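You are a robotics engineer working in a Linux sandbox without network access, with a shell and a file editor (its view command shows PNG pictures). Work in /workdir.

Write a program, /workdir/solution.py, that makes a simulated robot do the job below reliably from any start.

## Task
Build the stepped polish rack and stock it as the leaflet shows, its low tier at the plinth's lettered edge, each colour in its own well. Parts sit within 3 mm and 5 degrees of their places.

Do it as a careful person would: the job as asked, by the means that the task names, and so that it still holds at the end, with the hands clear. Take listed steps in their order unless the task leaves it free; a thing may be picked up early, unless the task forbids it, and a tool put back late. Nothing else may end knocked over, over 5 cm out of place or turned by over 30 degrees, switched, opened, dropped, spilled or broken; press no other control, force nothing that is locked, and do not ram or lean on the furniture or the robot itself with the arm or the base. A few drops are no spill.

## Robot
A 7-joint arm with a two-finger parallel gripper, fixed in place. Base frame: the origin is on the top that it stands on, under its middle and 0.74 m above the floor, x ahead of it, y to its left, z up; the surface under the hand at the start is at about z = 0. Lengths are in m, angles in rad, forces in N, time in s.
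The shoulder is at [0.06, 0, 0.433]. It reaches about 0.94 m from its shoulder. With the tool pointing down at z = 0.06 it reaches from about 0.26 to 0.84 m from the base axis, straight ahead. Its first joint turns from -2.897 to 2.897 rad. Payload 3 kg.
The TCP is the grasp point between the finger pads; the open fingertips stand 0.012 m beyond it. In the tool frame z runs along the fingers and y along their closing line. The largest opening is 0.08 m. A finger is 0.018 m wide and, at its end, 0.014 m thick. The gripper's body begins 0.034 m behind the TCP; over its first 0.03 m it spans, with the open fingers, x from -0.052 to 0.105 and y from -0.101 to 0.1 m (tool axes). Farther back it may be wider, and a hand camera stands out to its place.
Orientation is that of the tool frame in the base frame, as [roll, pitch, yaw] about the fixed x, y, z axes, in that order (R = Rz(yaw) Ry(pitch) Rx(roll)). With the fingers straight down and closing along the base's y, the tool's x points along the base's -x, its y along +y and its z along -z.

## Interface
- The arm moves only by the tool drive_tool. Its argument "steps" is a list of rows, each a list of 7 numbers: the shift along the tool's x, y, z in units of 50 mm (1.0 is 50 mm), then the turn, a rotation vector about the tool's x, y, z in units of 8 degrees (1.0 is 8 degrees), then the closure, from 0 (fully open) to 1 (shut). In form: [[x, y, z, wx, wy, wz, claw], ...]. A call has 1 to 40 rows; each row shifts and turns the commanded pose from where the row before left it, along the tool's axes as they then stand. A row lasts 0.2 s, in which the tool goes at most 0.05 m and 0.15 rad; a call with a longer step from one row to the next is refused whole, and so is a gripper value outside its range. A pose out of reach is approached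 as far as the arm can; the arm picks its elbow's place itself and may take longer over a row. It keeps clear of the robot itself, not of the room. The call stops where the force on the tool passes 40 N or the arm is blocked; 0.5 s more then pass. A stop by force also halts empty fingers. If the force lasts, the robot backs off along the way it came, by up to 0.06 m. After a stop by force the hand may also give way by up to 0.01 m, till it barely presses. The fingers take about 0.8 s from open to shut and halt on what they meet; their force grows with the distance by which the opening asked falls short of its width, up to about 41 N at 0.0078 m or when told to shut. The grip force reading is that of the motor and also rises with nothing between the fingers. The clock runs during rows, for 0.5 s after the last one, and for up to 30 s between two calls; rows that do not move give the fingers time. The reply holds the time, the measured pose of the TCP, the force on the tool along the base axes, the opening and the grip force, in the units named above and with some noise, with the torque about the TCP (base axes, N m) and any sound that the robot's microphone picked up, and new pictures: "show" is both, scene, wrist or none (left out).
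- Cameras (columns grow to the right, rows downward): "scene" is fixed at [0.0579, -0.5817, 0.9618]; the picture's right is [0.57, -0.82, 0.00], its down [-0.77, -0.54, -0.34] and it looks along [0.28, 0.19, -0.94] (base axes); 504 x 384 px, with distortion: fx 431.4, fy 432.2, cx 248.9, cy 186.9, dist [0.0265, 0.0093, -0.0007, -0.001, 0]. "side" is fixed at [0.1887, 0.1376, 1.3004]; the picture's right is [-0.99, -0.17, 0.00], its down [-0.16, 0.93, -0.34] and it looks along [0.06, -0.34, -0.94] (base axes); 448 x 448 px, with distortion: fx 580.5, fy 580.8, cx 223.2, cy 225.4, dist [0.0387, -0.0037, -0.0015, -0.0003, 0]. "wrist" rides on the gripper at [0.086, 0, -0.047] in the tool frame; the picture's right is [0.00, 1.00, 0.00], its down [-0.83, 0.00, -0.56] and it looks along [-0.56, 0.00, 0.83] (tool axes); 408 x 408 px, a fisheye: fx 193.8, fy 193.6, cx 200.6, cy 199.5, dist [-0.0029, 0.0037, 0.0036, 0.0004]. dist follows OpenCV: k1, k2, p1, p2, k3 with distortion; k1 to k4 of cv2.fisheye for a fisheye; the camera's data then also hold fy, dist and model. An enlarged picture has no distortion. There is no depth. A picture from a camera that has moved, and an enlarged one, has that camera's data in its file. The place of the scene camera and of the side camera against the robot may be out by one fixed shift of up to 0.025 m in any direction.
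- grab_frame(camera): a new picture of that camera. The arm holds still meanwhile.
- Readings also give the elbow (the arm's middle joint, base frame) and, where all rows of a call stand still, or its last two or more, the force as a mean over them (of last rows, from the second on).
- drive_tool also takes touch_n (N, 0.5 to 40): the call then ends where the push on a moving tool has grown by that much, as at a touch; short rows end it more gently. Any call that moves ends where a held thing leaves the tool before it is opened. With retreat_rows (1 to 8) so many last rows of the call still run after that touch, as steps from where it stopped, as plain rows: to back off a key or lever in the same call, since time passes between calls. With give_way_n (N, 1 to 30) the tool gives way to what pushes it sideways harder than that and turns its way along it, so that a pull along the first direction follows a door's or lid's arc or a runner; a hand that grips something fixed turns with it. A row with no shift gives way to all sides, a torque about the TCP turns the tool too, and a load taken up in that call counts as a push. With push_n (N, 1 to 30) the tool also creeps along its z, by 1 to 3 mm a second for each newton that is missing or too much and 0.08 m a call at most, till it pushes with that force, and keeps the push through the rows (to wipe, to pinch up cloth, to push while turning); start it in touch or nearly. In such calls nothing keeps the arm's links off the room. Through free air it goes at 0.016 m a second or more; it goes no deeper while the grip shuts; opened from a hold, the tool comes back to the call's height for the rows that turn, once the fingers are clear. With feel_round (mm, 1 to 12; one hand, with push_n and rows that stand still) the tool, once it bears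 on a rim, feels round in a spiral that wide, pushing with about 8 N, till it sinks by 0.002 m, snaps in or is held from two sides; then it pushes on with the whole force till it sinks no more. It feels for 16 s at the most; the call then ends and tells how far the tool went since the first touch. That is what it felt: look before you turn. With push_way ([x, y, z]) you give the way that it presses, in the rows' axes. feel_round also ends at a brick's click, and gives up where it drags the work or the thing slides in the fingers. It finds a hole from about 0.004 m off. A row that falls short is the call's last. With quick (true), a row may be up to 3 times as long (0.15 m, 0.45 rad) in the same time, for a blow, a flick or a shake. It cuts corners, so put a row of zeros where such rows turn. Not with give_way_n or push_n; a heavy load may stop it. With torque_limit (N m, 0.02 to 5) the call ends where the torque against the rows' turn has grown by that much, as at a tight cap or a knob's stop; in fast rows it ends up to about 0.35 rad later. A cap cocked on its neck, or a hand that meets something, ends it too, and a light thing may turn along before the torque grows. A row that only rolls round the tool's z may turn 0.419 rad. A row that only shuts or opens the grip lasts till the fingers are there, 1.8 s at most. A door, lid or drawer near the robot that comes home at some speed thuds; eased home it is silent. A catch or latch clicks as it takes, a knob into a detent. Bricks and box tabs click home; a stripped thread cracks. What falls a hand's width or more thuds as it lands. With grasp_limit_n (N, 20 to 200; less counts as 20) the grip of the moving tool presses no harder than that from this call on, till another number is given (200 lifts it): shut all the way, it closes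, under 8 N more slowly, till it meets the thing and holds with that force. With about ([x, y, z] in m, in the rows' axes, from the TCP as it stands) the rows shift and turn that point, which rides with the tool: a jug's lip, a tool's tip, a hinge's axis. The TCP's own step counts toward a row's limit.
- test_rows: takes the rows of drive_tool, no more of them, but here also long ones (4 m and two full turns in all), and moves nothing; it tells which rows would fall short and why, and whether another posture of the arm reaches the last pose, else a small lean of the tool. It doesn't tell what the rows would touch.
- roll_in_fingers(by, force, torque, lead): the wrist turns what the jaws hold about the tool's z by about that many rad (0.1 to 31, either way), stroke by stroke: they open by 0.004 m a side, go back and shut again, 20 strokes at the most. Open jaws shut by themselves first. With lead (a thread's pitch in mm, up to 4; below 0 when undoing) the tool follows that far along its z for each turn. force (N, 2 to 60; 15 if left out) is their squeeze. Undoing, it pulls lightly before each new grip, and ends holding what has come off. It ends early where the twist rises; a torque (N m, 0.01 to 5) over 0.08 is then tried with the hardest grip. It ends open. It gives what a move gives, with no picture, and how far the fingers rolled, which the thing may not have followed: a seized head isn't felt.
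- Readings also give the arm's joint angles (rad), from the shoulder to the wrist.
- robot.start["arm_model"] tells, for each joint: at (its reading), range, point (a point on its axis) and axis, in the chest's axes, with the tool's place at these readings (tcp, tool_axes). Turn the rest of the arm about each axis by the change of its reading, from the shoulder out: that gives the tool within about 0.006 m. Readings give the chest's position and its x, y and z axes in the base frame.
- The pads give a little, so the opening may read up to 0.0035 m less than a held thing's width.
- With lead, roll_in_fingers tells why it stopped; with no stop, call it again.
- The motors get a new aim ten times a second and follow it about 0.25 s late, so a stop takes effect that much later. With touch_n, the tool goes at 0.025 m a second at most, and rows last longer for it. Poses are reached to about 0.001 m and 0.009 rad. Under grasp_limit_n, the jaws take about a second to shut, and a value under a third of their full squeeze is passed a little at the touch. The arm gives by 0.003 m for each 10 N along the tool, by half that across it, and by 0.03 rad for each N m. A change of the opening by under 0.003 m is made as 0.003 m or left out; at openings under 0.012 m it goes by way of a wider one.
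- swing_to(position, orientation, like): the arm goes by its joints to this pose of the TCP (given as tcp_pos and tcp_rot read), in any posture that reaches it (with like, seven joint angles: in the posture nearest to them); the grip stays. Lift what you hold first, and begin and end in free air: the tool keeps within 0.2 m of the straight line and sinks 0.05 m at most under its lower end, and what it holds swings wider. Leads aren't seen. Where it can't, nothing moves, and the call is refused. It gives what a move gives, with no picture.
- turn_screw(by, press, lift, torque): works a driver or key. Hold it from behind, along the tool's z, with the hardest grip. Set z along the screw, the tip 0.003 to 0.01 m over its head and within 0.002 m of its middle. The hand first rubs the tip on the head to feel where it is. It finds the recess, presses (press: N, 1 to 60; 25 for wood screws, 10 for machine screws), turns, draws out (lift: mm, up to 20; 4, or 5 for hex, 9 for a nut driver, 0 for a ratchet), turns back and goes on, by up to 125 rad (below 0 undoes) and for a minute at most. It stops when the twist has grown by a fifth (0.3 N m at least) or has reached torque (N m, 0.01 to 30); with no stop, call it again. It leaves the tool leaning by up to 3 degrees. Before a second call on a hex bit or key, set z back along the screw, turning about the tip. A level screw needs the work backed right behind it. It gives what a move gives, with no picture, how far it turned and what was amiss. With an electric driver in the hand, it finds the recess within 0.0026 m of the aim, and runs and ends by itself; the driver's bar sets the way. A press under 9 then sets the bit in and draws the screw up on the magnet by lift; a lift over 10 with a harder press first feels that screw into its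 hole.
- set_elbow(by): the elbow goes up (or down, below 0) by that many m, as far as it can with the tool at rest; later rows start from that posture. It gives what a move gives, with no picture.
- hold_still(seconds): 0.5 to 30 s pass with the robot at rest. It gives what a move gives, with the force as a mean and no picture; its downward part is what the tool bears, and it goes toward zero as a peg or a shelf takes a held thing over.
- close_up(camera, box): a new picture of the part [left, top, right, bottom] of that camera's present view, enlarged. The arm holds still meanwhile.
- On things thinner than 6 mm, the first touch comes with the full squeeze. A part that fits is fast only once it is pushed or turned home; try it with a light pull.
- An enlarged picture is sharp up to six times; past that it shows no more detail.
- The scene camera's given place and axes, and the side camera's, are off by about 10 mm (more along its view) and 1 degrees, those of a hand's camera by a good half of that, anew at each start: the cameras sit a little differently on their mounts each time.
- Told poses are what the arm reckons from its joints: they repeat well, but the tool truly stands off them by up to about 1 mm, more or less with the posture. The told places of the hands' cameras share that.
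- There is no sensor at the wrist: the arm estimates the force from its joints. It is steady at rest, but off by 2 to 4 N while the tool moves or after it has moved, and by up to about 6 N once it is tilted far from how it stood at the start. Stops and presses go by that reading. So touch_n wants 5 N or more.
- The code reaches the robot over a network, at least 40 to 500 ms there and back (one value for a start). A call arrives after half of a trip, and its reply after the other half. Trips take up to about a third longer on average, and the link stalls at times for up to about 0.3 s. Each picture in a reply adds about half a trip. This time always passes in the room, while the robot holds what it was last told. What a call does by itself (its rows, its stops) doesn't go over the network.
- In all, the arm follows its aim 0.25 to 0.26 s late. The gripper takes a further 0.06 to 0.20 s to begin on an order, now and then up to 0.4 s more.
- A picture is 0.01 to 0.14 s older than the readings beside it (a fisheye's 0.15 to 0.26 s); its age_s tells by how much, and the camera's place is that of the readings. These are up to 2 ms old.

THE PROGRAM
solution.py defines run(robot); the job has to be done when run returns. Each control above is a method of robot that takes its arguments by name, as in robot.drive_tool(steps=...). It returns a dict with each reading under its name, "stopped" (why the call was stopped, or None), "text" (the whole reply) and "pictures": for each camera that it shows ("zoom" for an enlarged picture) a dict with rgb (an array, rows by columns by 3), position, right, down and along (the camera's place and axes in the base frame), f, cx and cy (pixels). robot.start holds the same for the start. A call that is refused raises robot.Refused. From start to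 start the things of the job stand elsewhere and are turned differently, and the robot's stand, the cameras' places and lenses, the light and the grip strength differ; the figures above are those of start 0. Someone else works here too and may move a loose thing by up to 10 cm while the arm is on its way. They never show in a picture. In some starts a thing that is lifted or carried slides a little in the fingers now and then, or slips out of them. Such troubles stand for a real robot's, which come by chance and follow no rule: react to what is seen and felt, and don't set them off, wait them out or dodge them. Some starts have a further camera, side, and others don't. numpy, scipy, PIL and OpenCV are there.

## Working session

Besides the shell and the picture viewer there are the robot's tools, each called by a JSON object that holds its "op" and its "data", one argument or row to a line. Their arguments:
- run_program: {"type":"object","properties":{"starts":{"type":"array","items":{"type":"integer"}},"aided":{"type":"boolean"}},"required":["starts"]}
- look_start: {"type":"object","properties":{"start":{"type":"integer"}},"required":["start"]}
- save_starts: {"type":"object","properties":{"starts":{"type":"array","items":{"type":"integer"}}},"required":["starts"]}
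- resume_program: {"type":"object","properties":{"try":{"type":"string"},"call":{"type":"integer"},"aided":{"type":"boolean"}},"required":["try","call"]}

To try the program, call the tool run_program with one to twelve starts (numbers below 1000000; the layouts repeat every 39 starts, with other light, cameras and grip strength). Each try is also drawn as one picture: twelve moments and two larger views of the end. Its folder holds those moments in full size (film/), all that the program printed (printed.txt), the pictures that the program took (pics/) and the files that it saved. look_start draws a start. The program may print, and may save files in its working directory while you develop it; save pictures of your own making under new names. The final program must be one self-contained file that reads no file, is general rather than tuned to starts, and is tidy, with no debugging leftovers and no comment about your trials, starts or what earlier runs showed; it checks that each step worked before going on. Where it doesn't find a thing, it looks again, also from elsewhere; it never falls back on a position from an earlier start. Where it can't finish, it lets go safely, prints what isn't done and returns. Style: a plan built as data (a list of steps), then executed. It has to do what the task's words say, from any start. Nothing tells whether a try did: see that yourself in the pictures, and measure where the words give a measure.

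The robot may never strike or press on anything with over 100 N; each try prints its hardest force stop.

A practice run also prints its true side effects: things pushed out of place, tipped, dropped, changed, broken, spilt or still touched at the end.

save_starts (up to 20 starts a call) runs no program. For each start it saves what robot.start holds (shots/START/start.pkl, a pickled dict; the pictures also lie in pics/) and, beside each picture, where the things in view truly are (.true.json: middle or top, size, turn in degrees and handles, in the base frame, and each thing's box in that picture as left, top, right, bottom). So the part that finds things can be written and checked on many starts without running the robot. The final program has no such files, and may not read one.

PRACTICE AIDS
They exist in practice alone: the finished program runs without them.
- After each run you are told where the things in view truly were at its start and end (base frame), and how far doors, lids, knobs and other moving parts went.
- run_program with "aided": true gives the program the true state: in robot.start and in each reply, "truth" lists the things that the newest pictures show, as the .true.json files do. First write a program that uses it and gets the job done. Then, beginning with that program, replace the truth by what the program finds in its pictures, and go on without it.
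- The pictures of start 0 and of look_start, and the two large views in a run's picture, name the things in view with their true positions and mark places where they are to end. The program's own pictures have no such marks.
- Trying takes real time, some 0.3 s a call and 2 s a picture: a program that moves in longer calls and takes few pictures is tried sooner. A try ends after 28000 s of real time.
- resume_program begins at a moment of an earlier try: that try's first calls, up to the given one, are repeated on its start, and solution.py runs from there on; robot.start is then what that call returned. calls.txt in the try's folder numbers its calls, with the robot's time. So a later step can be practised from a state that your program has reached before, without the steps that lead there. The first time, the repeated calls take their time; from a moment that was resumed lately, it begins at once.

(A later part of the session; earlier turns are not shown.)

```bash
cd /workdir && sed -n '/^def trace/,$p' src/c_vision.py; ls runs/034_start109/pics/*.png | xargs -n1 basename | tr '\n' ' '; cat dev/show.py
```

```text
def trace(view, body, scene, reach):
    """Looks for the body's edges within reach (m) of where they should be in the view."""
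    eye = view.pose[:3, 3]
    points, tangents, bright, weight, tinted = body.shape.edges(carry(inverse(body.pose), eye))
    points, tangents, bright = carry(body.pose, points), tangents @ body.pose[:3, :3].T, bright @ body.pose[:3, :3].T
    sight = unit(points - eye)
    keep = view.sees(points, scene) & (np.abs(dot(sight, tangents)) < 0.985) & (weight > 0)
    if keep.sum() < 3:
        return None
    points, tangents, bright, weight, tinted, sight = (a[keep] for a in (points, tangents, bright, weight, tinted, sight))
    at = view.pixels(points)
    along = unit(view.pixels(points + 0.1 * MM * tangents) - at)
    across = along[:, ::-1] * (1, -1)
    scale = np.abs(dot(view.pixels(points + 0.1 * MM * unit(np.cross(sight, tangents))) - at, across)) / (0.1 * MM)
    polarity = np.sign(dot(view.pixels(points + 0.1 * MM * bright) - at, across))
    window = np.clip(reach * scale, 1.5, 30)
    steps = np.arange(-math.ceil(window.max()) - 4, math.ceil(window.max()) + 4.1, 0.5)
    spots = at[:, None] + steps[:, None] * across[:, None]
    stride = np.clip(0.5 * MM * scale, 0.6, 2.5)[:, None, None] * along[:, None]
    profile = sum(view.colours(spots + k * stride) for k in (-1, 0, 1)) / 3
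    slope = 2 * ndimage.gaussian_filter1d(profile, 1.8, axis=1, order=1, mode="nearest")
    middle = np.abs(steps) <= 3
    slope /= profile[:, middle].mean((1, 2))[:, None, None] + 15
    tint = np.linalg.norm(slope - slope.mean(2, keepdims=True), axis=2)
    light = slope.mean(2) * polarity[:, None]
    strength = np.where(polarity[:, None] != 0, light, np.hypot(slope.mean(2), 1.5 * tint))
    strength = np.where(tinted[:, None], np.hypot(0.25 * slope.mean(2), 2 * tint), strength)
    peaks = (strength >= np.roll(strength, 1, 1)) & (strength > np.roll(strength, -1, 1))
    peaks &= (np.abs(steps) <= window[:, None]) & view.framed(spots, 1)
    merit = peaks * np.maximum(strength, 0) ** 0.7 * np.exp(-0.7 * (steps / window[:, None]) ** 2)
    rows, best = np.arange(len(points)), np.clip(merit.argmax(1), 1, len(steps) - 2)
    before, top, after = (strength[rows, best + k] for k in (-1, 0, 1))
    found = steps[best] + 0.25 * (before - after) / np.minimum(before - 2 * top + after, -1e-9)
    clear = np.clip((top - 0.012) / 0.05, 0, 1) * (merit.max(1) > 0)
    found = np.where(clear > 0, found, 0.0)
    planes = unit(np.cross(view.rays(at + found[:, None] * across) @ view.pose[:3, :3].T, tangents))
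    return dict(points=points, planes=planes, miss=dot(planes, points - eye), scale=scale,
                weight=weight, clear=clear, at=at, found=at + found[:, None] * across, keep=keep)


def _lever(edges, frame):
    """How the misses change as the points make a small motion in the axes of frame."""
    moment = np.cross(edges["points"] - frame[:3, 3], edges["planes"])
    return np.c_[edges["planes"] @ frame[:3, :3], moment @ frame[:3, :3]]


def fit(freedoms, views, scene=(), reaches=(4, 2.5, 1.5, 1, 0.7), mount=None):
    """Moves the bodies till their edges lie on those in the views; with mount, calibrates the camera too."""
    moving = [b for f in freedoms for b in f.bodies]
    scene = moving + [b for b in scene if b not in moving]
    stations = []
    if mount is not None:
        for view in views:
            if not any(gap(view.told, group[0].told)[0] < MM for group in stations):
                stations.append([v for v in views if gap(view.told, v.told)[0] < MM])
    size = 6 * (len(freedoms) + (len(stations) + 1 if mount is not None else 0))
    for reach in np.array(reaches) * MM:
        traced = [(i, b, v, trace(v, b, scene, reach)) for i, f in enumerate(freedoms) for b in f.bodies for v in views]
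        traced = [t for t in traced if t[3] is not None]
        if not traced:
            break
        levers = []
        for i, _, view, edges in traced:
            lever = np.zeros((len(edges["miss"]), size))
            lever[:, 6 * i:6 * i + 6] = _lever(edges, freedoms[i].frame)
            if mount is not None:
                k = len(freedoms) + next(k for k, group in enumerate(stations) if view in group)
                lever[:, 6 * k:6 * k + 6] = lever[:, -6:] = -_lever(edges, view.pose)
            levers.append(lever)
        lever = np.vstack(levers)
        miss, scale, weight, clear = (np.concatenate([t[3][key] for t in traced]) for key in ("miss", "scale", "weight", "clear"))
        noise = np.hypot(0.3 / scale, 0.06 * MM)
        spread, moved = [f.spread for f in freedoms], [f.moved for f in freedoms]
        if mount is not None:
            spread += [STATION_SPREAD] * len(stations) + [MOUNT_SPREAD]
            moved += [offset(np.eye(4), group[0].sag) for group in stations] + [offset(np.eye(4), mount.pose)]
        stiffness, moved = np.concatenate(spread) ** -2.0, np.concatenate(moved)
        step = np.zeros(size)
        for tolerance in (0.7, 0.45, 0.3, 0.2, 0.2):
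            width = np.maximum(tolerance * reach, 1.5 * noise)
            trust = 0.15 * weight * clear / noise ** 2 / (1 + ((miss + lever @ step) / width) ** 2) ** 2
            weighted = lever.T * trust
            step = -np.linalg.solve(weighted @ lever + np.diag(stiffness), weighted @ miss + stiffness * moved)
        steps = step.reshape(-1, 6)
        for freedom, six in zip(freedoms, steps):
            motion = freedom.frame @ nudge(six) @ np.linalg.inv(freedom.frame)
            freedom.frame, freedom.moved = motion @ freedom.frame, freedom.moved + six
            for body in freedom.bodies:
                body.pose = motion @ body.pose
        if mount is not None:
            mount.pose = mount.pose @ nudge(steps[-1])
            for group, six in zip(stations, steps[len(freedoms):]):
                for view in group:
                    view.sag = view.sag @ nudge(six)
    for body in moving:
        judge(body, views, scene)


def judge(body, views, scene):
    """Notes on the body how many edge samples should show, and the share of them that do."""
    hits = total = 0.0
    for view in views:
        edges = trace(view, body, scene, 1.5 * MM)
        if edges is not None:
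            close = np.abs(edges["miss"]) < np.maximum(0.5 * MM, 0.7 / edges["scale"])
            hits += np.sum(edges["weight"] * close * (edges["clear"] > 0.15))
            total += np.sum(edges["weight"])
    body.support, body.evidence = hits / (total + 3), total


def spread(shifts, turns):
    """Six deviations from shifts in mm and turns in degrees."""
    return np.r_[np.broadcast_to(shifts, 3) * MM, np.broadcast_to(turns, 3) * DEG]


STATION_SPREAD = spread(0.4, 0.06)
MOUNT_SPREAD = spread((5, 5, 9), 0.6)


def wide(views):
    """The whole pictures among the views."""
    return [view for view in views if view.bend is not None]
055_wrist.png 061_wrist.png 062_zoom.png 063_zoom.png 076_wrist.png 077_zoom.png 078_zoom.png 082_wrist.png 083_zoom.png 084_zoom.png 087_wrist.png 088_zoom.png 089_zoom.png 092_wrist.png 093_zoom.png 094_zoom.png 096_wrist.png 097_zoom.png 098_zoom.png 105_wrist.png """show.py run callnumber[:which] ... : overlay of the last fit that ended with that call"""
from lab import *
import pickle
SH={s.name:s for s in (PLINTH,SIDE,TIER,RAIL,BOTTLE,LEAFLET,SIDE.holder,RAIL.holder)}
def bodies(l): return [Body(SH[n],p.copy(),c) for n,c,p in l]
_cache={}
def pics(run):
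    """call number -> picture file"""
    if run not in _cache:
        fs=[f for f in sorted(glob.glob(f'/workdir/runs/{run}/pics/*.png'),key=lambda f:int(f.split('/')[-1].split('_')[0])) if not f.split('/')[-1].startswith('000_')]
        calls=[l.split() for l in open(f'/workdir/runs/{run}/calls.txt')]
        ns=[int(c[0]) for c in calls if c[3] in('grab_frame','close_up')]
        ns=ns[len(ns)-len(fs):]; first=int(os.environ.get('FIRST',0))
        _cache[run]={n-first:f for n,f in zip(ns,fs)}
    return _cache[run]
def restore(run,F):
    V=[]
    for n,pose,tool,hnd,mp in F['views']:
        v=View(loadpic(pics(run)[n]),.08,Body(None,mp.copy())); v.sag=inverse(v.told)@pose@inverse(mp); v.screens=hnd; v.n=n; V.append(v)
    return V
def fits(run): return pickle.load(open(f'/workdir/runs/{run}/fits.pkl','rb'))
if __name__=='__main__':
    run=sys.argv[1]; ims=[]
    for a in sys.argv[3:]:
        if a[0]=='p':
            ims.append(cv2.resize(cv2.imread(pics(run)[int(a[1:])]),None,fx=2,fy=2,interpolation=cv2.INTER_CUBIC)); continue
        n,_,who=a.partition(':')
        F=[f for f in fits(run) if f['views'][-1][0]==int(n) and f['who'].startswith(who)][-1]
        B=bodies(F['after']); 
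        for v in restore(run,F)[-int(os.environ.get("LAST",4)):]: ims.append(draw(v,B,bodies(F['scene'])))
    mont(ims,'/workdir/view/a.png',int(sys.argv[2]),min(1,1650/816/int(sys.argv[2])))
```

```bash
cd /workdir && cp -r src dev/src_034 && wc -l src/* && cat src/j_scout.py
```

```text
   117 src/a_geometry.py
   253 src/b_shapes.py
   288 src/c_vision.py
   137 src/d_finding.py
   215 src/e_arm.py
   110 src/f_control.py
   198 src/g_plan.py
   273 src/h_bench.py
   246 src/i_routes.py
   288 src/j_scout.py
   301 src/k_job.py
  2426 total


# ---------------------------------------------------------------- getting about and looking round

LONGEST_SLIDE = 0.022
SLIPS = ([(drop, 0, 0, twist) for twist in (0, -4, 4, -8, 8, -13, 13) for drop in (0, 3, 7, 12, 18, 24)]
         + [(0, stray, 0, 0) for stray in (-6, 6, -12, 12)] + [(0, 0, roll, 0) for roll in (-5, 5, -10, 10)])


def lettering(plinth, sign, view):
    """How much more upright strokes show in the middle of one of the plinth's long faces than beside it."""
    xs, zs = np.arange(-0.04, 0.04, 0.2 * MM), np.arange(0.005, 0.0145, 0.5 * MM)
    points = carry(plinth.pose, np.stack(np.meshgrid(xs, [sign * PLINTH_Y], zs), -1)[0])
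    face = np.log(view.colours(view.pixels(points)).mean(2) + 8)
    strokes = (ndimage.gaussian_filter(face, (1.5, 2)) - ndimage.gaussian_filter(face, (10, 2))) ** 2
    seen = view.sees(points.reshape(-1, 3)).reshape(face.shape).all(1)
    middle, beside = seen & (np.abs(xs) < 0.012), seen & (np.abs(xs) > 0.022)
    return math.sqrt(strokes[middle].mean() / strokes[beside].mean()) if min(middle.sum(), beside.sum()) > 40 else None


class Scout:
    """Takes the hand and its camera about the work place, and keeps the bench's picture of it true."""

    def __init__(self, robot):
        self.arm, self.bench = Arm(robot), Bench()
        self.bench.ground.append(self.arm.pose[:3, 3])
        self.bench.balks = self.arm.balks
        self.step = self.grasp = self.taken = None
        self.bearings = itertools.cycle(np.array([90, 90, 55, 125]) * DEG)

    def solids(self, slide=0.0):
        """The hand with the part that it holds, and with that part again as it would hang after a slide."""
        held, tool = self.bench.held, self.arm.goal
        if not held:
            return hand(self.arm.opening)
        pose = inverse(self.grasp.pose)
        drop = min(slide, 0.012 - carry(pose, held.shape.corners)[:, 2].min()) * downhill(tool) @ tool[:3, :3]
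        return hand(self.arm.opening, (pose, held.shape.solids), *[(shift(*drop) @ pose, held.shape.screens)] * (slide > 0))

    def look(self, points=(), field=0.07):
        """Pictures of the surroundings, in which a held part counts as a screen."""
        held = self.bench.held
        return [view.screened(view.tool @ inverse(self.grasp.pose), held.shape) if held else view for view in self.arm.look(points, field)]

    def travel(self, pose, joints):
        arm, room = self.arm, self.bench.room()
        try:
            up, stops, down = passage(room, self.solids(), arm.goal, arm.joints, pose, joints)
            arm.move(*up)
            for stop in stops[:-1]:
                self.mind_load(room, stop)
                arm.swing(stop)
            self.mind_load(room, stops[-1], down)
            arm.swing(stops[-1], down[0])
            arm.move(*down, stride=0.015)
        except Hindrance:
            self.bench.balks.append(pose)
            raise

    def mind_load(self, room, joints, onward=()):
        """If a held part that had slid would hit something on the way to a posture and onward, goes as far as is safe
        and makes sure of the grip."""
        passed, sagging = swept(self.arm.joints, joints), self.solids(LONGEST_SLIDE)
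        poses = [*forward(passed)[0], *onward] if self.bench.held else []
        narrows = [k for k, pose in enumerate(poses) if k and roominess(room, sagging, pose) < 2 * MM]
        if narrows:
            say("   narrows", narrows[0], len(narrows), len(passed), len(poses))
            if narrows[0] > 2:
                self.arm.swing(passed[:narrows[0] - 1][-1])
            before = min(roominess(room, self.solids(), poses[k]) for k in narrows)
            self.measure_grip()
            if min(roominess(room, self.solids(), poses[k]) for k in narrows) < min(3 * MM, before - 1.5 * MM):
                raise Trouble("the part has slid in the fingers")

    def measure_grip(self, points=()):
        """Finds how the part sits in the fingers, however it has slid; gives the views, which also cover the points.
        The pads centre the part, so what it seems to lie off their middle goes into the camera's calibration."""
        arm, bench, part, kind = self.arm, self.bench, self.bench.held, self.step.kind
        views = arm.look([*carry(arm.pose @ inverse(self.grasp.pose), kind.marks), *points])
        tool, rolls = views[0].tool, kind is RAILS and self.grasp.rough
        play, loose = np.maximum(kind.play, 3 * rolls), (1, 0, 1, kind is RAILS, 1, rolls)
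        jaws = Solids([(tool, [slab(0.009, arm.opening / 2, (-0.034, 0.011))])])

        def slip_of(pose):
            return offset(np.eye(4), inverse(tool) @ pose @ self.taken)

        def fitted(pose, reaches):
            body = Body(part.shape if rolls else part.shape.close, tool @ nudge(slip_of(pose) * loose) @ inverse(self.taken))
            fit([Freedom([body], tool, spread((2, 0.7, 2.5), play))], views, bench.bodies, reaches)
            return body

        best, merit = None, -math.inf
        for drop, stray, *angles in SLIPS:
            doubt = 0.004 * drop + 0.015 * abs(stray) + sum((0.2 + 0.005 * abs(angle)) / ease for angle, ease in zip(angles, play) if angle)
            if 0.9 - doubt > merit:
                slipped = shift(*drop * MM * downhill(tool)) @ tool @ shift(stray * MM) @ turn(np.r_[angles, 0] * DEG)
                body = fitted(slipped @ inverse(self.grasp.pose), (4, 2.5, 1.5, 1))
                doubt += (jaws.gap_to(part.shape.body, body.pose) > 0) + 2 * max(0, 0.55 - body.support)
                best, merit = max((best, merit), (body, body.support - doubt), key=lambda pair: pair[1])
        body = fitted(best.pose, (2.5, 1.5, 1, 0.7))
        aside = slip_of(body.pose)[1]
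        arm.mount.pose = shift(x=-aside * (body.support > 0.7)) @ arm.mount.pose
        part.pose, part.support = shift(*-aside * tool[:3, 1]) @ body.pose, body.support
        self.grasp.pose = inverse(part.pose) @ tool
        return views

    def look_from(self, poses, points=(), field=0.07):
        """Pictures from the best of the tool's poses (cost, pose) that the arm can get to."""
        for _ in range(3):
            spot = easiest(self.bench.room(), self.solids(), poses, self.arm.joints)
            if spot is None:
                break
            try:
                self.travel(*spot)
                return self.look(points, field)
            except Hindrance as hindrance:
                print(f"another viewpoint is needed: {hindrance}")
        return []

    def overlook(self, place):
        """Takes the camera high over a place, or as near to that as the arm comes with ease, and looks down."""
        azimuth, radius = math.atan2(*(place - SHOULDER)[1::-1]), np.linalg.norm((place - SHOULDER)[:2])
        poses = [(15 * abs(out - radius) + abs(swerve), aim(SHOULDER * (1, 1, 0) + out * heading(azimuth + swerve) + 0.32 * EZ, azimuth + math.pi, 20 * DEG))
                 for out in (0.33, 0.38, 0.44, 0.51, 0.58) for swerve in (0, 0.25, -0.25)]
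        return self.look_from(poses)

    def peer(self, target, eyes, points=(), field=0.07, screens=()):
        """Looks at a target from the best of the eyes (cost, place) that the camera can get to."""
        return self.look_from(viewpoints(target, eyes, screens), points, field)

    def circle_round(self, place, height, count, points=(), field=0.07):
        """Looks at a place from that many sides, other ones each time, from about that height or more."""
        views = []
        for azimuth in np.arange(count) * 2 * math.pi / count + math.atan2(*(place - SHOULDER)[1::-1]) + next(self.bearings):
            eyes = [(12 * up + abs(swerve) + 20 * (0.08 - out), place * (1, 1, 0) + out * heading(azimuth + swerve) + (height + up) * EZ)
                    for up in (0, 0.05, 0.11) for swerve in (0, 0.6, -0.6) for out in (0.08, 0.04)]
            views += self.peer(place, eyes, points, field)
        if not views:
            raise Hindrance("the camera gets no view of the place")
        return views

    # ---- the first look round

    def survey(self):
        bench, views, visited = self.bench, [], []
        place, bench.fixtures = bench.ground[0], [UNSEEN]
        while place is not None:
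            visited.append(place)
            for view in self.overlook(place):
                views.append(view)
                bench.keep_landmarks()
                bench.add_landmarks(view)
                bench.calibrate(views, self.arm.mount, (12, 12, 8, 6, 4, 3, 2, 1.5, 1))
                bench.discover(views, np.mean(visited, 0), 0.62)
                bench.ground += [b.place for b in bench.bodies if b.shape in (PLINTH, TIER)]
            place = self.next_outlook(visited)
        if not bench.all_of(PLINTH):
            raise Absence("the plinth is not to be seen")
        bench.fixtures = []
        return views

    def next_outlook(self, visited):
        def remoteness(place):
            return min(np.linalg.norm((place - other)[:2]) for other in visited)

        places = [b.place for b in self.bench.bodies if b.shape is not LEAFLET]
        for group in ([PLINTH], [TIER, SIDE], [RAIL, BOTTLE]):
            known = [b.place for b in self.bench.bodies if b.shape in group]
            if known and remoteness(np.median(known, 0)) > 0.12 and len(visited) < 6:
                self.bench.ground.append(np.median(known, 0))
                return np.median(known, 0)
        if self.bench.missing():
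            fan = [SHOULDER * (1, 1, 0) + radius * heading(azimuth * DEG) for radius in (0.33, 0.5) for azimuth in range(-105, 106, 15)]
            fan = [p for p in fan if remoteness(p) > 0.15 and min(np.linalg.norm((p - q)[:2]) for q in places + visited[:1]) < 0.2]
            return min(fan, key=remoteness, default=None) if len(visited) < 9 else None
        return None

    def find_front(self, views):
        """Turns the plinth's axes so that its lettered face is the front."""
        bench = self.bench
        plinth = bench.all_of(PLINTH)[0]
        marks = {}
        for sign in (-1, 1):
            face = carry(plinth.pose, (0, sign * PLINTH_Y, PLINTH_TOP / 2))
            eyes = [(cost + abs(x) * 5, carry(plinth.pose, (x, sign * (PLINTH_Y + out), up))) for x in (0, -0.06, 0.06)
                    for cost, out, up in ((0, 0.09, 0.17), (0.3, 0.11, 0.22), (0.6, 0.06, 0.16), (1.2, 0.06, 0.21), (2, 0.04, 0.16))]
            near = self.peer(face, eyes, [face], 0.09, [b for b in bench.bodies if b is not plinth])
            if near:
                views += near
                bench.calibrate(views, self.arm.mount, (6, 4, 3, 2, 1.5, 1, 0.7))
                marks[sign] = lettering(plinth, sign, views[-1])
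        say("lettering", marks, plinth.support, "missing", [(s.name, c) for s, c in bench.missing()])
        votes = sum(sign * math.log(mark / 1.8) for sign, mark in marks.items() if mark)
        if abs(votes) < 0.2 or plinth.support < 0.5:
            bench.loose = []
            raise Trouble("the plinth's lettering cannot be made out")
        if votes > 0:
            plinth.pose = plinth.pose @ turn(EZ * math.pi)
        bench.keep_landmarks()
        bench.discover(views, plinth.place, 0.62)
        bench.loose.remove(plinth)
        bench.built["plinth"] = plinth
        bench.ground += [point for b in bench.bodies if b.shape is not LEAFLET for point in carry(b.pose, b.shape.corners)]

    # ---- finding things again

    def search_rack(self):
        bench = self.bench
        views = self.circle_round(bench.built["plinth"].place, 0.38, 3)
        bench.find_rack(views)
        if bench.rack_lost:
            raise Absence("the rack is not to be seen")
        bench.review(views)

    def search(self, step):
        """Looks for a step's part round its last place, however it may lie there, and then everywhere."""
        bench, sort = self.bench, step.sort
        fellows = [b for b in bench.loose + bench.vacated if b.shape is sort[0]] or [bench.built["plinth"]]
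        place = bench.last_seen.get(sort, np.mean([b.place for b in fellows], 0)) * (1, 1, 0.5)
        top = max([0.12] + [carry(b.pose, b.shape.corners)[:, 2].max() for b in bench.built.values()])
        views = self.circle_round(place, top + 0.14, 3)
        if np.linalg.norm((place - bench.built["plinth"].place)[:2]) < 0.2:
            bench.find_rack(views)
            if self.note_seated(step, views):
                return
        bench.review(views)
        bench.discover(views, place, 0.3, sure=0.6)
        if sort in bench.missing():
            guesses = bench.half_seated(step, views) + bench.rummage(views, place, 0.13, sort)
            self.examine(sorted(guesses, key=lambda body: -body.merit), views)
        if sort in bench.missing():
            known = np.array([b.place for b in bench.bodies + bench.vacated if b.shape is not LEAFLET])
            for spot in (known[known[:, 1].argmin()], bench.built["plinth"].place, known[known[:, 1].argmax()]):
                views += self.overlook(spot)
            bench.review(views)
            bench.discover(views, place, 0.62)
        if sort in bench.missing():
            self.examine(bench.rummage(views, place, 0.3, sort), views)
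        if sort in bench.missing():
            raise Absence("the part is not to be seen")

    def examine(self, guesses, views):
        """Takes a closer look at the likeliest guesses, and admits the first that stands it."""
        bench = self.bench
        for _ in range(2):
            say("   guesses", [(np.round(b.place * 1000), round(b.support, 2), round(b.evidence)) for b in guesses[:6]])
            if not guesses or guesses[0].support < 0.35:
                return
            place, shape = guesses[0].place, guesses[0].shape
            alike = [b for b in guesses if np.linalg.norm(b.place - place) < 0.04]
            guesses = [b for b in guesses if b not in alike]
            bench.fixtures.append(alike[0])
            try:
                near = self.circle_round(place, place[2] + 0.16, 2, [place], 2.2 * np.abs(shape.corners - shape.middle).max())
            finally:
                bench.fixtures.remove(alike[0])
            near, far = ([view.unexplained(bench.bodies) for view in group] for group in (near, views))
            for body in alike[:8]:
                fit([upright(body, 4, 8)], far + near, bench.bodies, (4, 2.5, 1.5, 1, 0.7))
                judge(body, near, bench.bodies + [body])
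                body.views = tuple(near)
            best = max(alike[:8], key=lambda body: body.merit)
            say("   examined", best.place * 1000, best.pose[2, :3], "%.2f %.0f" % (best.support, best.evidence))
            bench.admit(best, views + near, 0.45)
            if best in bench.loose:
                return

    def inspect(self):
        """Looks the rack over from its front, and strikes off those of its uppermost parts that are not in their seats."""
        bench, views = self.bench, []
        rack = bench.built["plinth"].pose
        for x in (-0.05, 0.05):
            eyes = [(cost, carry(rack, (x, y, z))) for cost, y, z in ((0, -0.13, 0.27), (0.5, -0.09, 0.29), (1.5, -0.03, 0.31), (3, 0.05, 0.33))]
            views += self.peer(carry(rack, (0, 0, 0.1)), eyes, [carry(rack, (x, 0, 0.11))], 0.15)
        bench.find_rack(views)
        for step in (step for step in PLAN[::-1] if step.name in bench.built):
            if not any(step.name in other.hosts for other in PLAN if other.name in bench.built) and not self.note_seated(step, views):
                place = bench.built[step.name].place
                if not self.note_seated(step, self.circle_round(place, place[2] + 0.19, 2, [place], 0.16)):
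                    bench.lose(bench.built[step.name])
        bench.shaken = False

    def note_seated(self, step, views):
        """Counts a step as done if the views show its part in its seat; gives the part as they show it."""
        part = None if self.bench.rack_lost else self.bench.seated(step, views)
        if part:
            self.bench.built[step.name] = Body(part.shape, self.bench.seat(step), part.colour)
        return part
```

```bash
cd /workdir && cat src/k_job.py
```

```text
# ---------------------------------------------------------------- the job

TOUCH = 7
ATTEMPTS, ROUNDS = 6, 6
NEAREST, LEAST_ENTRY = 0.255, 3 * MM
PECKS = [(0, 0), (0, 0), (0.8, 0), (-0.8, 0), (0, 0.8), (0, -0.8), (2, 0), (-2, 0), (0, 1.8), (0, -1.8)]
SETTING_DOWN = [(0, [0 * EZ, 0.025 * EZ, 0.045 * EZ])]


class Job(Scout):
    """Carries out the steps of the plan."""

    # ---- handling one part

    def take(self, kind, transfer):
        arm, bench, part, grasp = self.arm, self.bench, transfer.part, transfer.grasp
        part.pose = transfer.take.pose
        arm.set_fingers(grasp.opening)
        self.travel(along(transfer.take.way, part.pose @ grasp.pose)[-1], transfer.take.joints)
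        views = arm.look(carry(part.pose, kind.marks), 0.08)
        if not bench.confirm(part, views):
            raise Trouble("the part is not where it was")
        bench.review(views[:1], part)
        if bench.missing():
            bench.discover(views, part.place, 0.25, sure=0.6)
        route = along(transfer.take.way, part.pose @ grasp.pose)
        if bench.room(part).hand_gap(hand(grasp.opening), route[0]) < -MM:
            bench.balks.append(route[0])
            raise Trouble("the part has shifted")
        arm.move(backed_off(route[0]))
        if not (arm.drive(backed_off(route[0], 0.007), stride=0.005, touch_n=TOUCH) and arm.drive(route[0], stride=0.002, touch_n=TOUCH)):
            arm.move(backed_off(arm.pose, MM))
        if gap(arm.goal, route[0])[0] > grasp.spare + 0.5 * MM:
            bench.balks.append(route[0])
            raise Trouble("the fingers met something")
        arm.set_fingers(0)
        if not max(grasp.width - 0.006, 0.0007) < arm.opening < grasp.width + 0.003:
            bench.balks.append(route[0])
            bench.lose(part)
            arm.set_fingers(grasp.opening)
            raise Trouble("the fingers did not close on the part")
        bench.pick_up(part)
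        self.taken = grasp.settled.pose @ shift(*offset(route[0], arm.goal)[:3] * (1, 0, 1))
        self.grasp, arm.holding = replace(grasp.settled, pose=self.taken), arm.opening
        arm.move(route[1], stride=0.006)
        arm.move(route[2])

    def lower(self, goal, clearance):
        """Brings the tool over a goal and down till the part touches, or the hand nearly does;
        tells how far short of the goal it stays."""
        arm, room, bare = self.arm, self.bench.room(), hand(self.arm.opening)
        over = shift(z=clearance) @ goal
        arm.move(shift(z=max(0, arm.goal[2, 3] - over[2, 3])) @ over, over, stride=0.008)
        ends = [shift(z=z) @ goal for z in np.arange(-0.006, clearance, 0.5 * MM)]
        arm.drive(next((end for end in ends if room.hand_gap(bare, end) > 0.7 * MM), over), stride=0.003, touch_n=TOUCH)
        return arm.pose[2, 3] - goal[2, 3]

    def let_go(self):
        """Opens the fingers and draws them back; the part counts as lost till it is seen again."""
        self.arm.set_fingers(self.grasp.opening)
        self.give_up_part(lingers=True)
        self.arm.move(backed_off(self.arm.goal), stride=0.01)

    def give_up_part(self, lingers):
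        bench = self.bench
        bench.held.pose = self.arm.pose @ inverse(self.grasp.pose)
        bench.lose(bench.held, lingers)
        bench.held = None

    def peck(self, step, twin):
        """Lowers the held part, turned as one of its twins, into its holes; looks afresh before each try."""
        arm, bench, kind, waiting, planned = self.arm, self.bench, step.kind, self.arm.goal, self.grasp.pose
        for aside in PECKS:
            mouths = [carry(bench.built[host].pose, point) + kind.depth * EZ for host, point, _ in step.mates]
            bench.measure_rack(self.measure_grip(mouths), step.hosts, bench.held)
            if bench.rack_lost:
                raise Trouble("the rack is not where it was")
            if bench.shaken or bench.held.support < 0.4:
                self.grasp.rough = True
                raise Trouble("the part or its seat does not look right")
            if gap(planned, self.grasp.pose)[1] > 12 * DEG:
                raise Trouble("the part has turned in the fingers")
            seat = bench.seat(step) @ twin
            short = self.lower(seat @ shift(*np.array(aside) * MM) @ self.grasp.pose, kind.depth + 0.005)
            if self.is_in(kind, seat, short):
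                return arm.move(shift(z=0.7 * MM) @ arm.goal)
            cramped = not arm.stopped and short > kind.depth - LEAST_ENTRY
            arm.move(shift(z=waiting[2, 3] - arm.goal[2, 3]) @ arm.goal, waiting, stride=0.008)
            if cramped:
                break
        self.grasp.rough = True
        raise Trouble("the part does not go in")

    def is_in(self, kind, seat, short):
        """Whether the lowered part is in its holes. Unless it touched at just their depth, it may have turned in the
        fingers instead, and a look has to tell. Where the hand had to stop high, it may still fall a little."""
        touched = bool(self.arm.stopped)
        allowed = 3 * MM if touched else kind.depth - LEAST_ENTRY
        if short > allowed or (touched and abs(short) < 1.5 * MM):
            return short < allowed
        self.measure_grip()
        off = carry(self.bench.held.pose, kind.marks) - carry(seat, kind.marks)
        say("   is_in", touched, "%.1f" % (short * 1000), off[0] * 1000, off[-1] * 1000)
        return np.abs(off[:, :2]).max() < 3.5 * MM and -4.5 * MM < off[:, 2].min() and off[:, 2].max() < np.clip(short, 0, 0.005) + 4.5 * MM

    def set_down(self, kind, leg):
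        part = self.bench.held
        self.travel(along(leg.way, leg.pose @ self.grasp.pose)[-1], leg.joints)
        self.measure_grip()
        self.lower(leg.pose @ self.grasp.pose, 0.018)
        self.let_go()
        self.bench.loose.append(Body(part.shape, at_rest(kind, leg.pose), part.colour, astray=True))

    def insert(self, step, leg):
        kind, part = step.kind, self.bench.held
        self.travel(along(leg.way, leg.pose @ self.grasp.pose)[-1], leg.joints)
        self.peck(step, inverse(self.bench.seat(step)) @ leg.pose)
        if kind is TIERS:
            self.draw_outward()
        release = self.arm.goal
        self.let_go()
        for _ in range(3):
            if self.check_seat(step, part).lean < 3.5 * DEG or kind is not RAILS:
                break
            self.straighten(release)

    def check_seat(self, step, part):
        """Looks from just above whether the part that was let go is in its seat; gives it as it shows there."""
        arm, bench = self.arm, self.bench
        arm.move(shift(z=0.02) @ arm.goal)
        aslant = shift(*-0.03 * bench.built["plinth"].pose[:3, 1]) @ arm.goal
        passed = follow(arm.joints, between(arm.goal, aslant, 0.01))
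        if step.kind is RAILS and passed is not None and bench.room().gap_along(passed, self.solids()) > 0.008:
            arm.move(aslant)
        views = arm.look(carry(part.pose, step.kind.marks) if step.kind is RAILS else ())
        bench.measure_rack(views, step.hosts, part)
        seated = self.note_seated(step, views)
        if not seated:
            bench.built.pop(step.name, None)
            bench.shaken = True
            raise Trouble("the part does not sit right")
        return seated

    def straighten(self, release):
        """Pinches a part that leans in its seat upright, from the pose in which it was let go."""
        arm = self.arm
        arm.move(shift(z=0.02) @ backed_off(release), backed_off(release))
        if arm.drive(shift(z=MM) @ release, stride=0.004, touch_n=TOUCH):
            arm.set_fingers(0)
            arm.set_fingers(self.grasp.opening)
        arm.move(backed_off(arm.goal), stride=0.01)

    def draw_outward(self):
        """Slides the rack a little away from the robot, by the tier in the hand, if it is too near to be stocked."""
        arm, bench = self.arm, self.bench
        plinth, start = bench.built["plinth"], arm.goal
        outward, back = (bench.held.place - SHOULDER) * (1, 1, 0), plinth.pose[:3, 1]
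        way = shift(*back * min(NEAREST - np.linalg.norm(outward), bench.leeway))
        others = bench.room(*bench.built.values()).things
        if (way[:3, 3] @ unit(outward) > 0.008 and unit(outward) @ back > 0.7
                and others.gap_to(PLINTH.body, way @ plinth.pose) > 0.005):
            arm.drive(way @ start, stride=0.004, touch_n=3 * TOUCH)
            moved = (arm.goal - start)[:3, 3]
            bench.leeway -= np.linalg.norm(moved)
            bench.place_rack(shift(*moved) @ plinth.pose)

    # ---- working through the plan

    def resting_places(self, kind, stances):
        """Where a part may be set down: a rail across the top tier, a side on the plinth, others where tiers have lain."""
        bench, shape = self.bench, kind.shape
        if kind is RAILS:
            spots = [bench.built["top tier"].pose @ level(x, 0.013, TIER_TOP + BAR_RADIUS, math.pi / 2) for x in (-0.07, 0.023, 0.07)]
            return [spot @ stance for spot in spots for stance in stances]
        if kind is SIDES:
            spots = [bench.built["plinth"].pose @ shift(x, 0, PLINTH_TOP) for x in (0, -0.02, 0.02)]
        else:
            lain = [b.pose for b in bench.vacated + bench.loose if b.shape is TIER and not b.astray]
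            ends = max(itertools.combinations(lain, 2), key=lambda pair: gap(*pair)[0], default=())
            spots = [shift(*share * (ends[1] - ends[0])[:3, 3]) @ ends[0] for share in np.linspace(0, 1, 7)] if ends else lain
        return [spot @ shape.lowered(stance @ shift(*-shape.middle)) for spot in spots for stance in stances]

    def stages(self, step, part):
        """Where a step's part may be brought: to its seat, or else to resting places that are ever further from it."""
        bench, kind, shape = self.bench, step.kind, step.kind.shape
        things = Solids([(b.pose, b.shape.solids) for b in bench.bodies + bench.fixtures if b is not part and b.shape is not shape.holder])
        stages = [Stage([bench.seat(step)], ways_in(step, bench.seat(step)), SLACK * (kind is RAILS))]
        for stances in kind.stances:
            poses = [pose for pose in self.resting_places(kind, stances) if things.gap_to(shape.body, shift(z=0.005) @ pose) > 0.003]
            stages.append(Stage(poses, SETTING_DOWN, 3 * SLACK * (kind is RAILS)))
        return stages

    def put(self, step, leg):
        return self.set_down(step.kind, leg) if leg.way is SETTING_DOWN[0][1] else self.insert(step, leg)

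    def go_on_with_held(self, step):
        """Fits the part that is still in the hand, or else sets it down."""
        kind, room = step.kind, self.bench.room()
        for stage in self.stages(step, self.bench.held)[self.grasp.rough:]:
            options = legs(kind, self.grasp, alike(kind, stage.poses), stage.ways, room, max(stage.slack, SLACK))
            leg = best_leg(options, self.grasp, room, self.arm.joints)
            if leg:
                return self.put(step, leg)
        raise Impasse("there is no place for the part")

    def attempt(self, step):
        """Brings the step's part a stage further: into the rack, or to where it can be taken better."""
        bench, kind = self.bench, step.kind
        if not bench.built:
            self.find_front(self.survey())
        if bench.rack_lost:
            self.search_rack()
        if bench.held:
            return self.go_on_with_held(step)
        if step.sort in bench.missing():
            return self.search(step)
        if bench.shaken:
            return self.inspect()
        parts = [b for b in bench.loose if (b.shape, b.colour) == step.sort]
        for group in [[b] for b in parts if b.astray] + [[b for b in parts if not b.astray]]:
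            rooms = {part: bench.room(part) for part in group}
            transfer = rooms and next_transfer(kind, rooms, self.stages(step, group[0]), self.arm.joints)
            if transfer:
                self.take(kind, transfer)
                return self.put(step, transfer.put)
        for part in parts:
            bench.doubt(part)
        raise Absence("there is no way to take the part as it seems to lie")

    def recover(self):
        """Takes the hand back if it met trouble close to something, and notes a part that it has lost."""
        arm = self.arm
        try:
            if (arm.stopped or arm.holding is None) and roominess(self.bench.room(), self.solids(), arm.goal) < 0.012:
                arm.drive(backed_off(arm.goal, 0.03), stride=0.01, touch_n=2 * TOUCH)
        except Trouble as trouble:
            print(trouble)
        if self.bench.held and arm.holding is None:
            self.give_up_part(lingers=False)
            self.bench.shaken = True

    def persist(self, name, action, done):
        """Repeats an action till its aim is reached or it has met too much trouble."""
        troubles = 0
        for _ in range(3 * ATTEMPTS):
            if done() or troubles >= ATTEMPTS:
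                break
            try:
                action()
            except Trouble as trouble:
                print(f"{name}: {trouble}")
                troubles += trouble.weight
                self.recover()

    def empty_hand(self):
        """Sets a held part down on a resting place, or else lowers it till it touches and lets go."""
        arm = self.arm
        self.grasp.rough = True
        try:
            self.go_on_with_held(self.step)
        except Trouble:
            if arm.holding is None:
                raise
            arm.drive(shift(z=-self.solids().underside(arm.goal)) @ arm.goal, stride=0.005, touch_n=TOUCH)
            self.let_go()

    def perform(self, step):
        self.step = step
        self.persist(step.name, lambda: self.attempt(step), lambda: step not in self.ready())
        self.persist(step.name, self.empty_hand, lambda: not self.bench.held)

    def withdraw(self):
        """Lifts the hand well clear of everything, or as far as the arm goes."""
        arm = self.arm
        with contextlib.suppress(Trouble):
            arm.drive(*rises(self.bench.room(), self.solids(), arm.goal, arm.joints)[:5][-1][0])

    def left_to_do(self):
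        return [step for step in PLAN if step.name not in self.bench.built]

    def ready(self):
        return [step for step in self.left_to_do() if all(name in self.bench.built for name in step.needs)]


def run(robot):
    job = Job(robot)
    for count in range(ROUNDS):
        open_steps = job.left_to_do()
        for step in open_steps:
            job.perform(step)
        if count and job.left_to_do() == open_steps:
            break
        if not job.left_to_do():
            job.bench.shaken = True
            job.persist("last look", job.inspect, lambda: not job.bench.shaken)
        if not job.left_to_do():
            break
    job.withdraw()
    print("Not done: " + ", ".join(step.name for step in job.left_to_do()) if job.left_to_do() else "The rack is built and stocked.")
```

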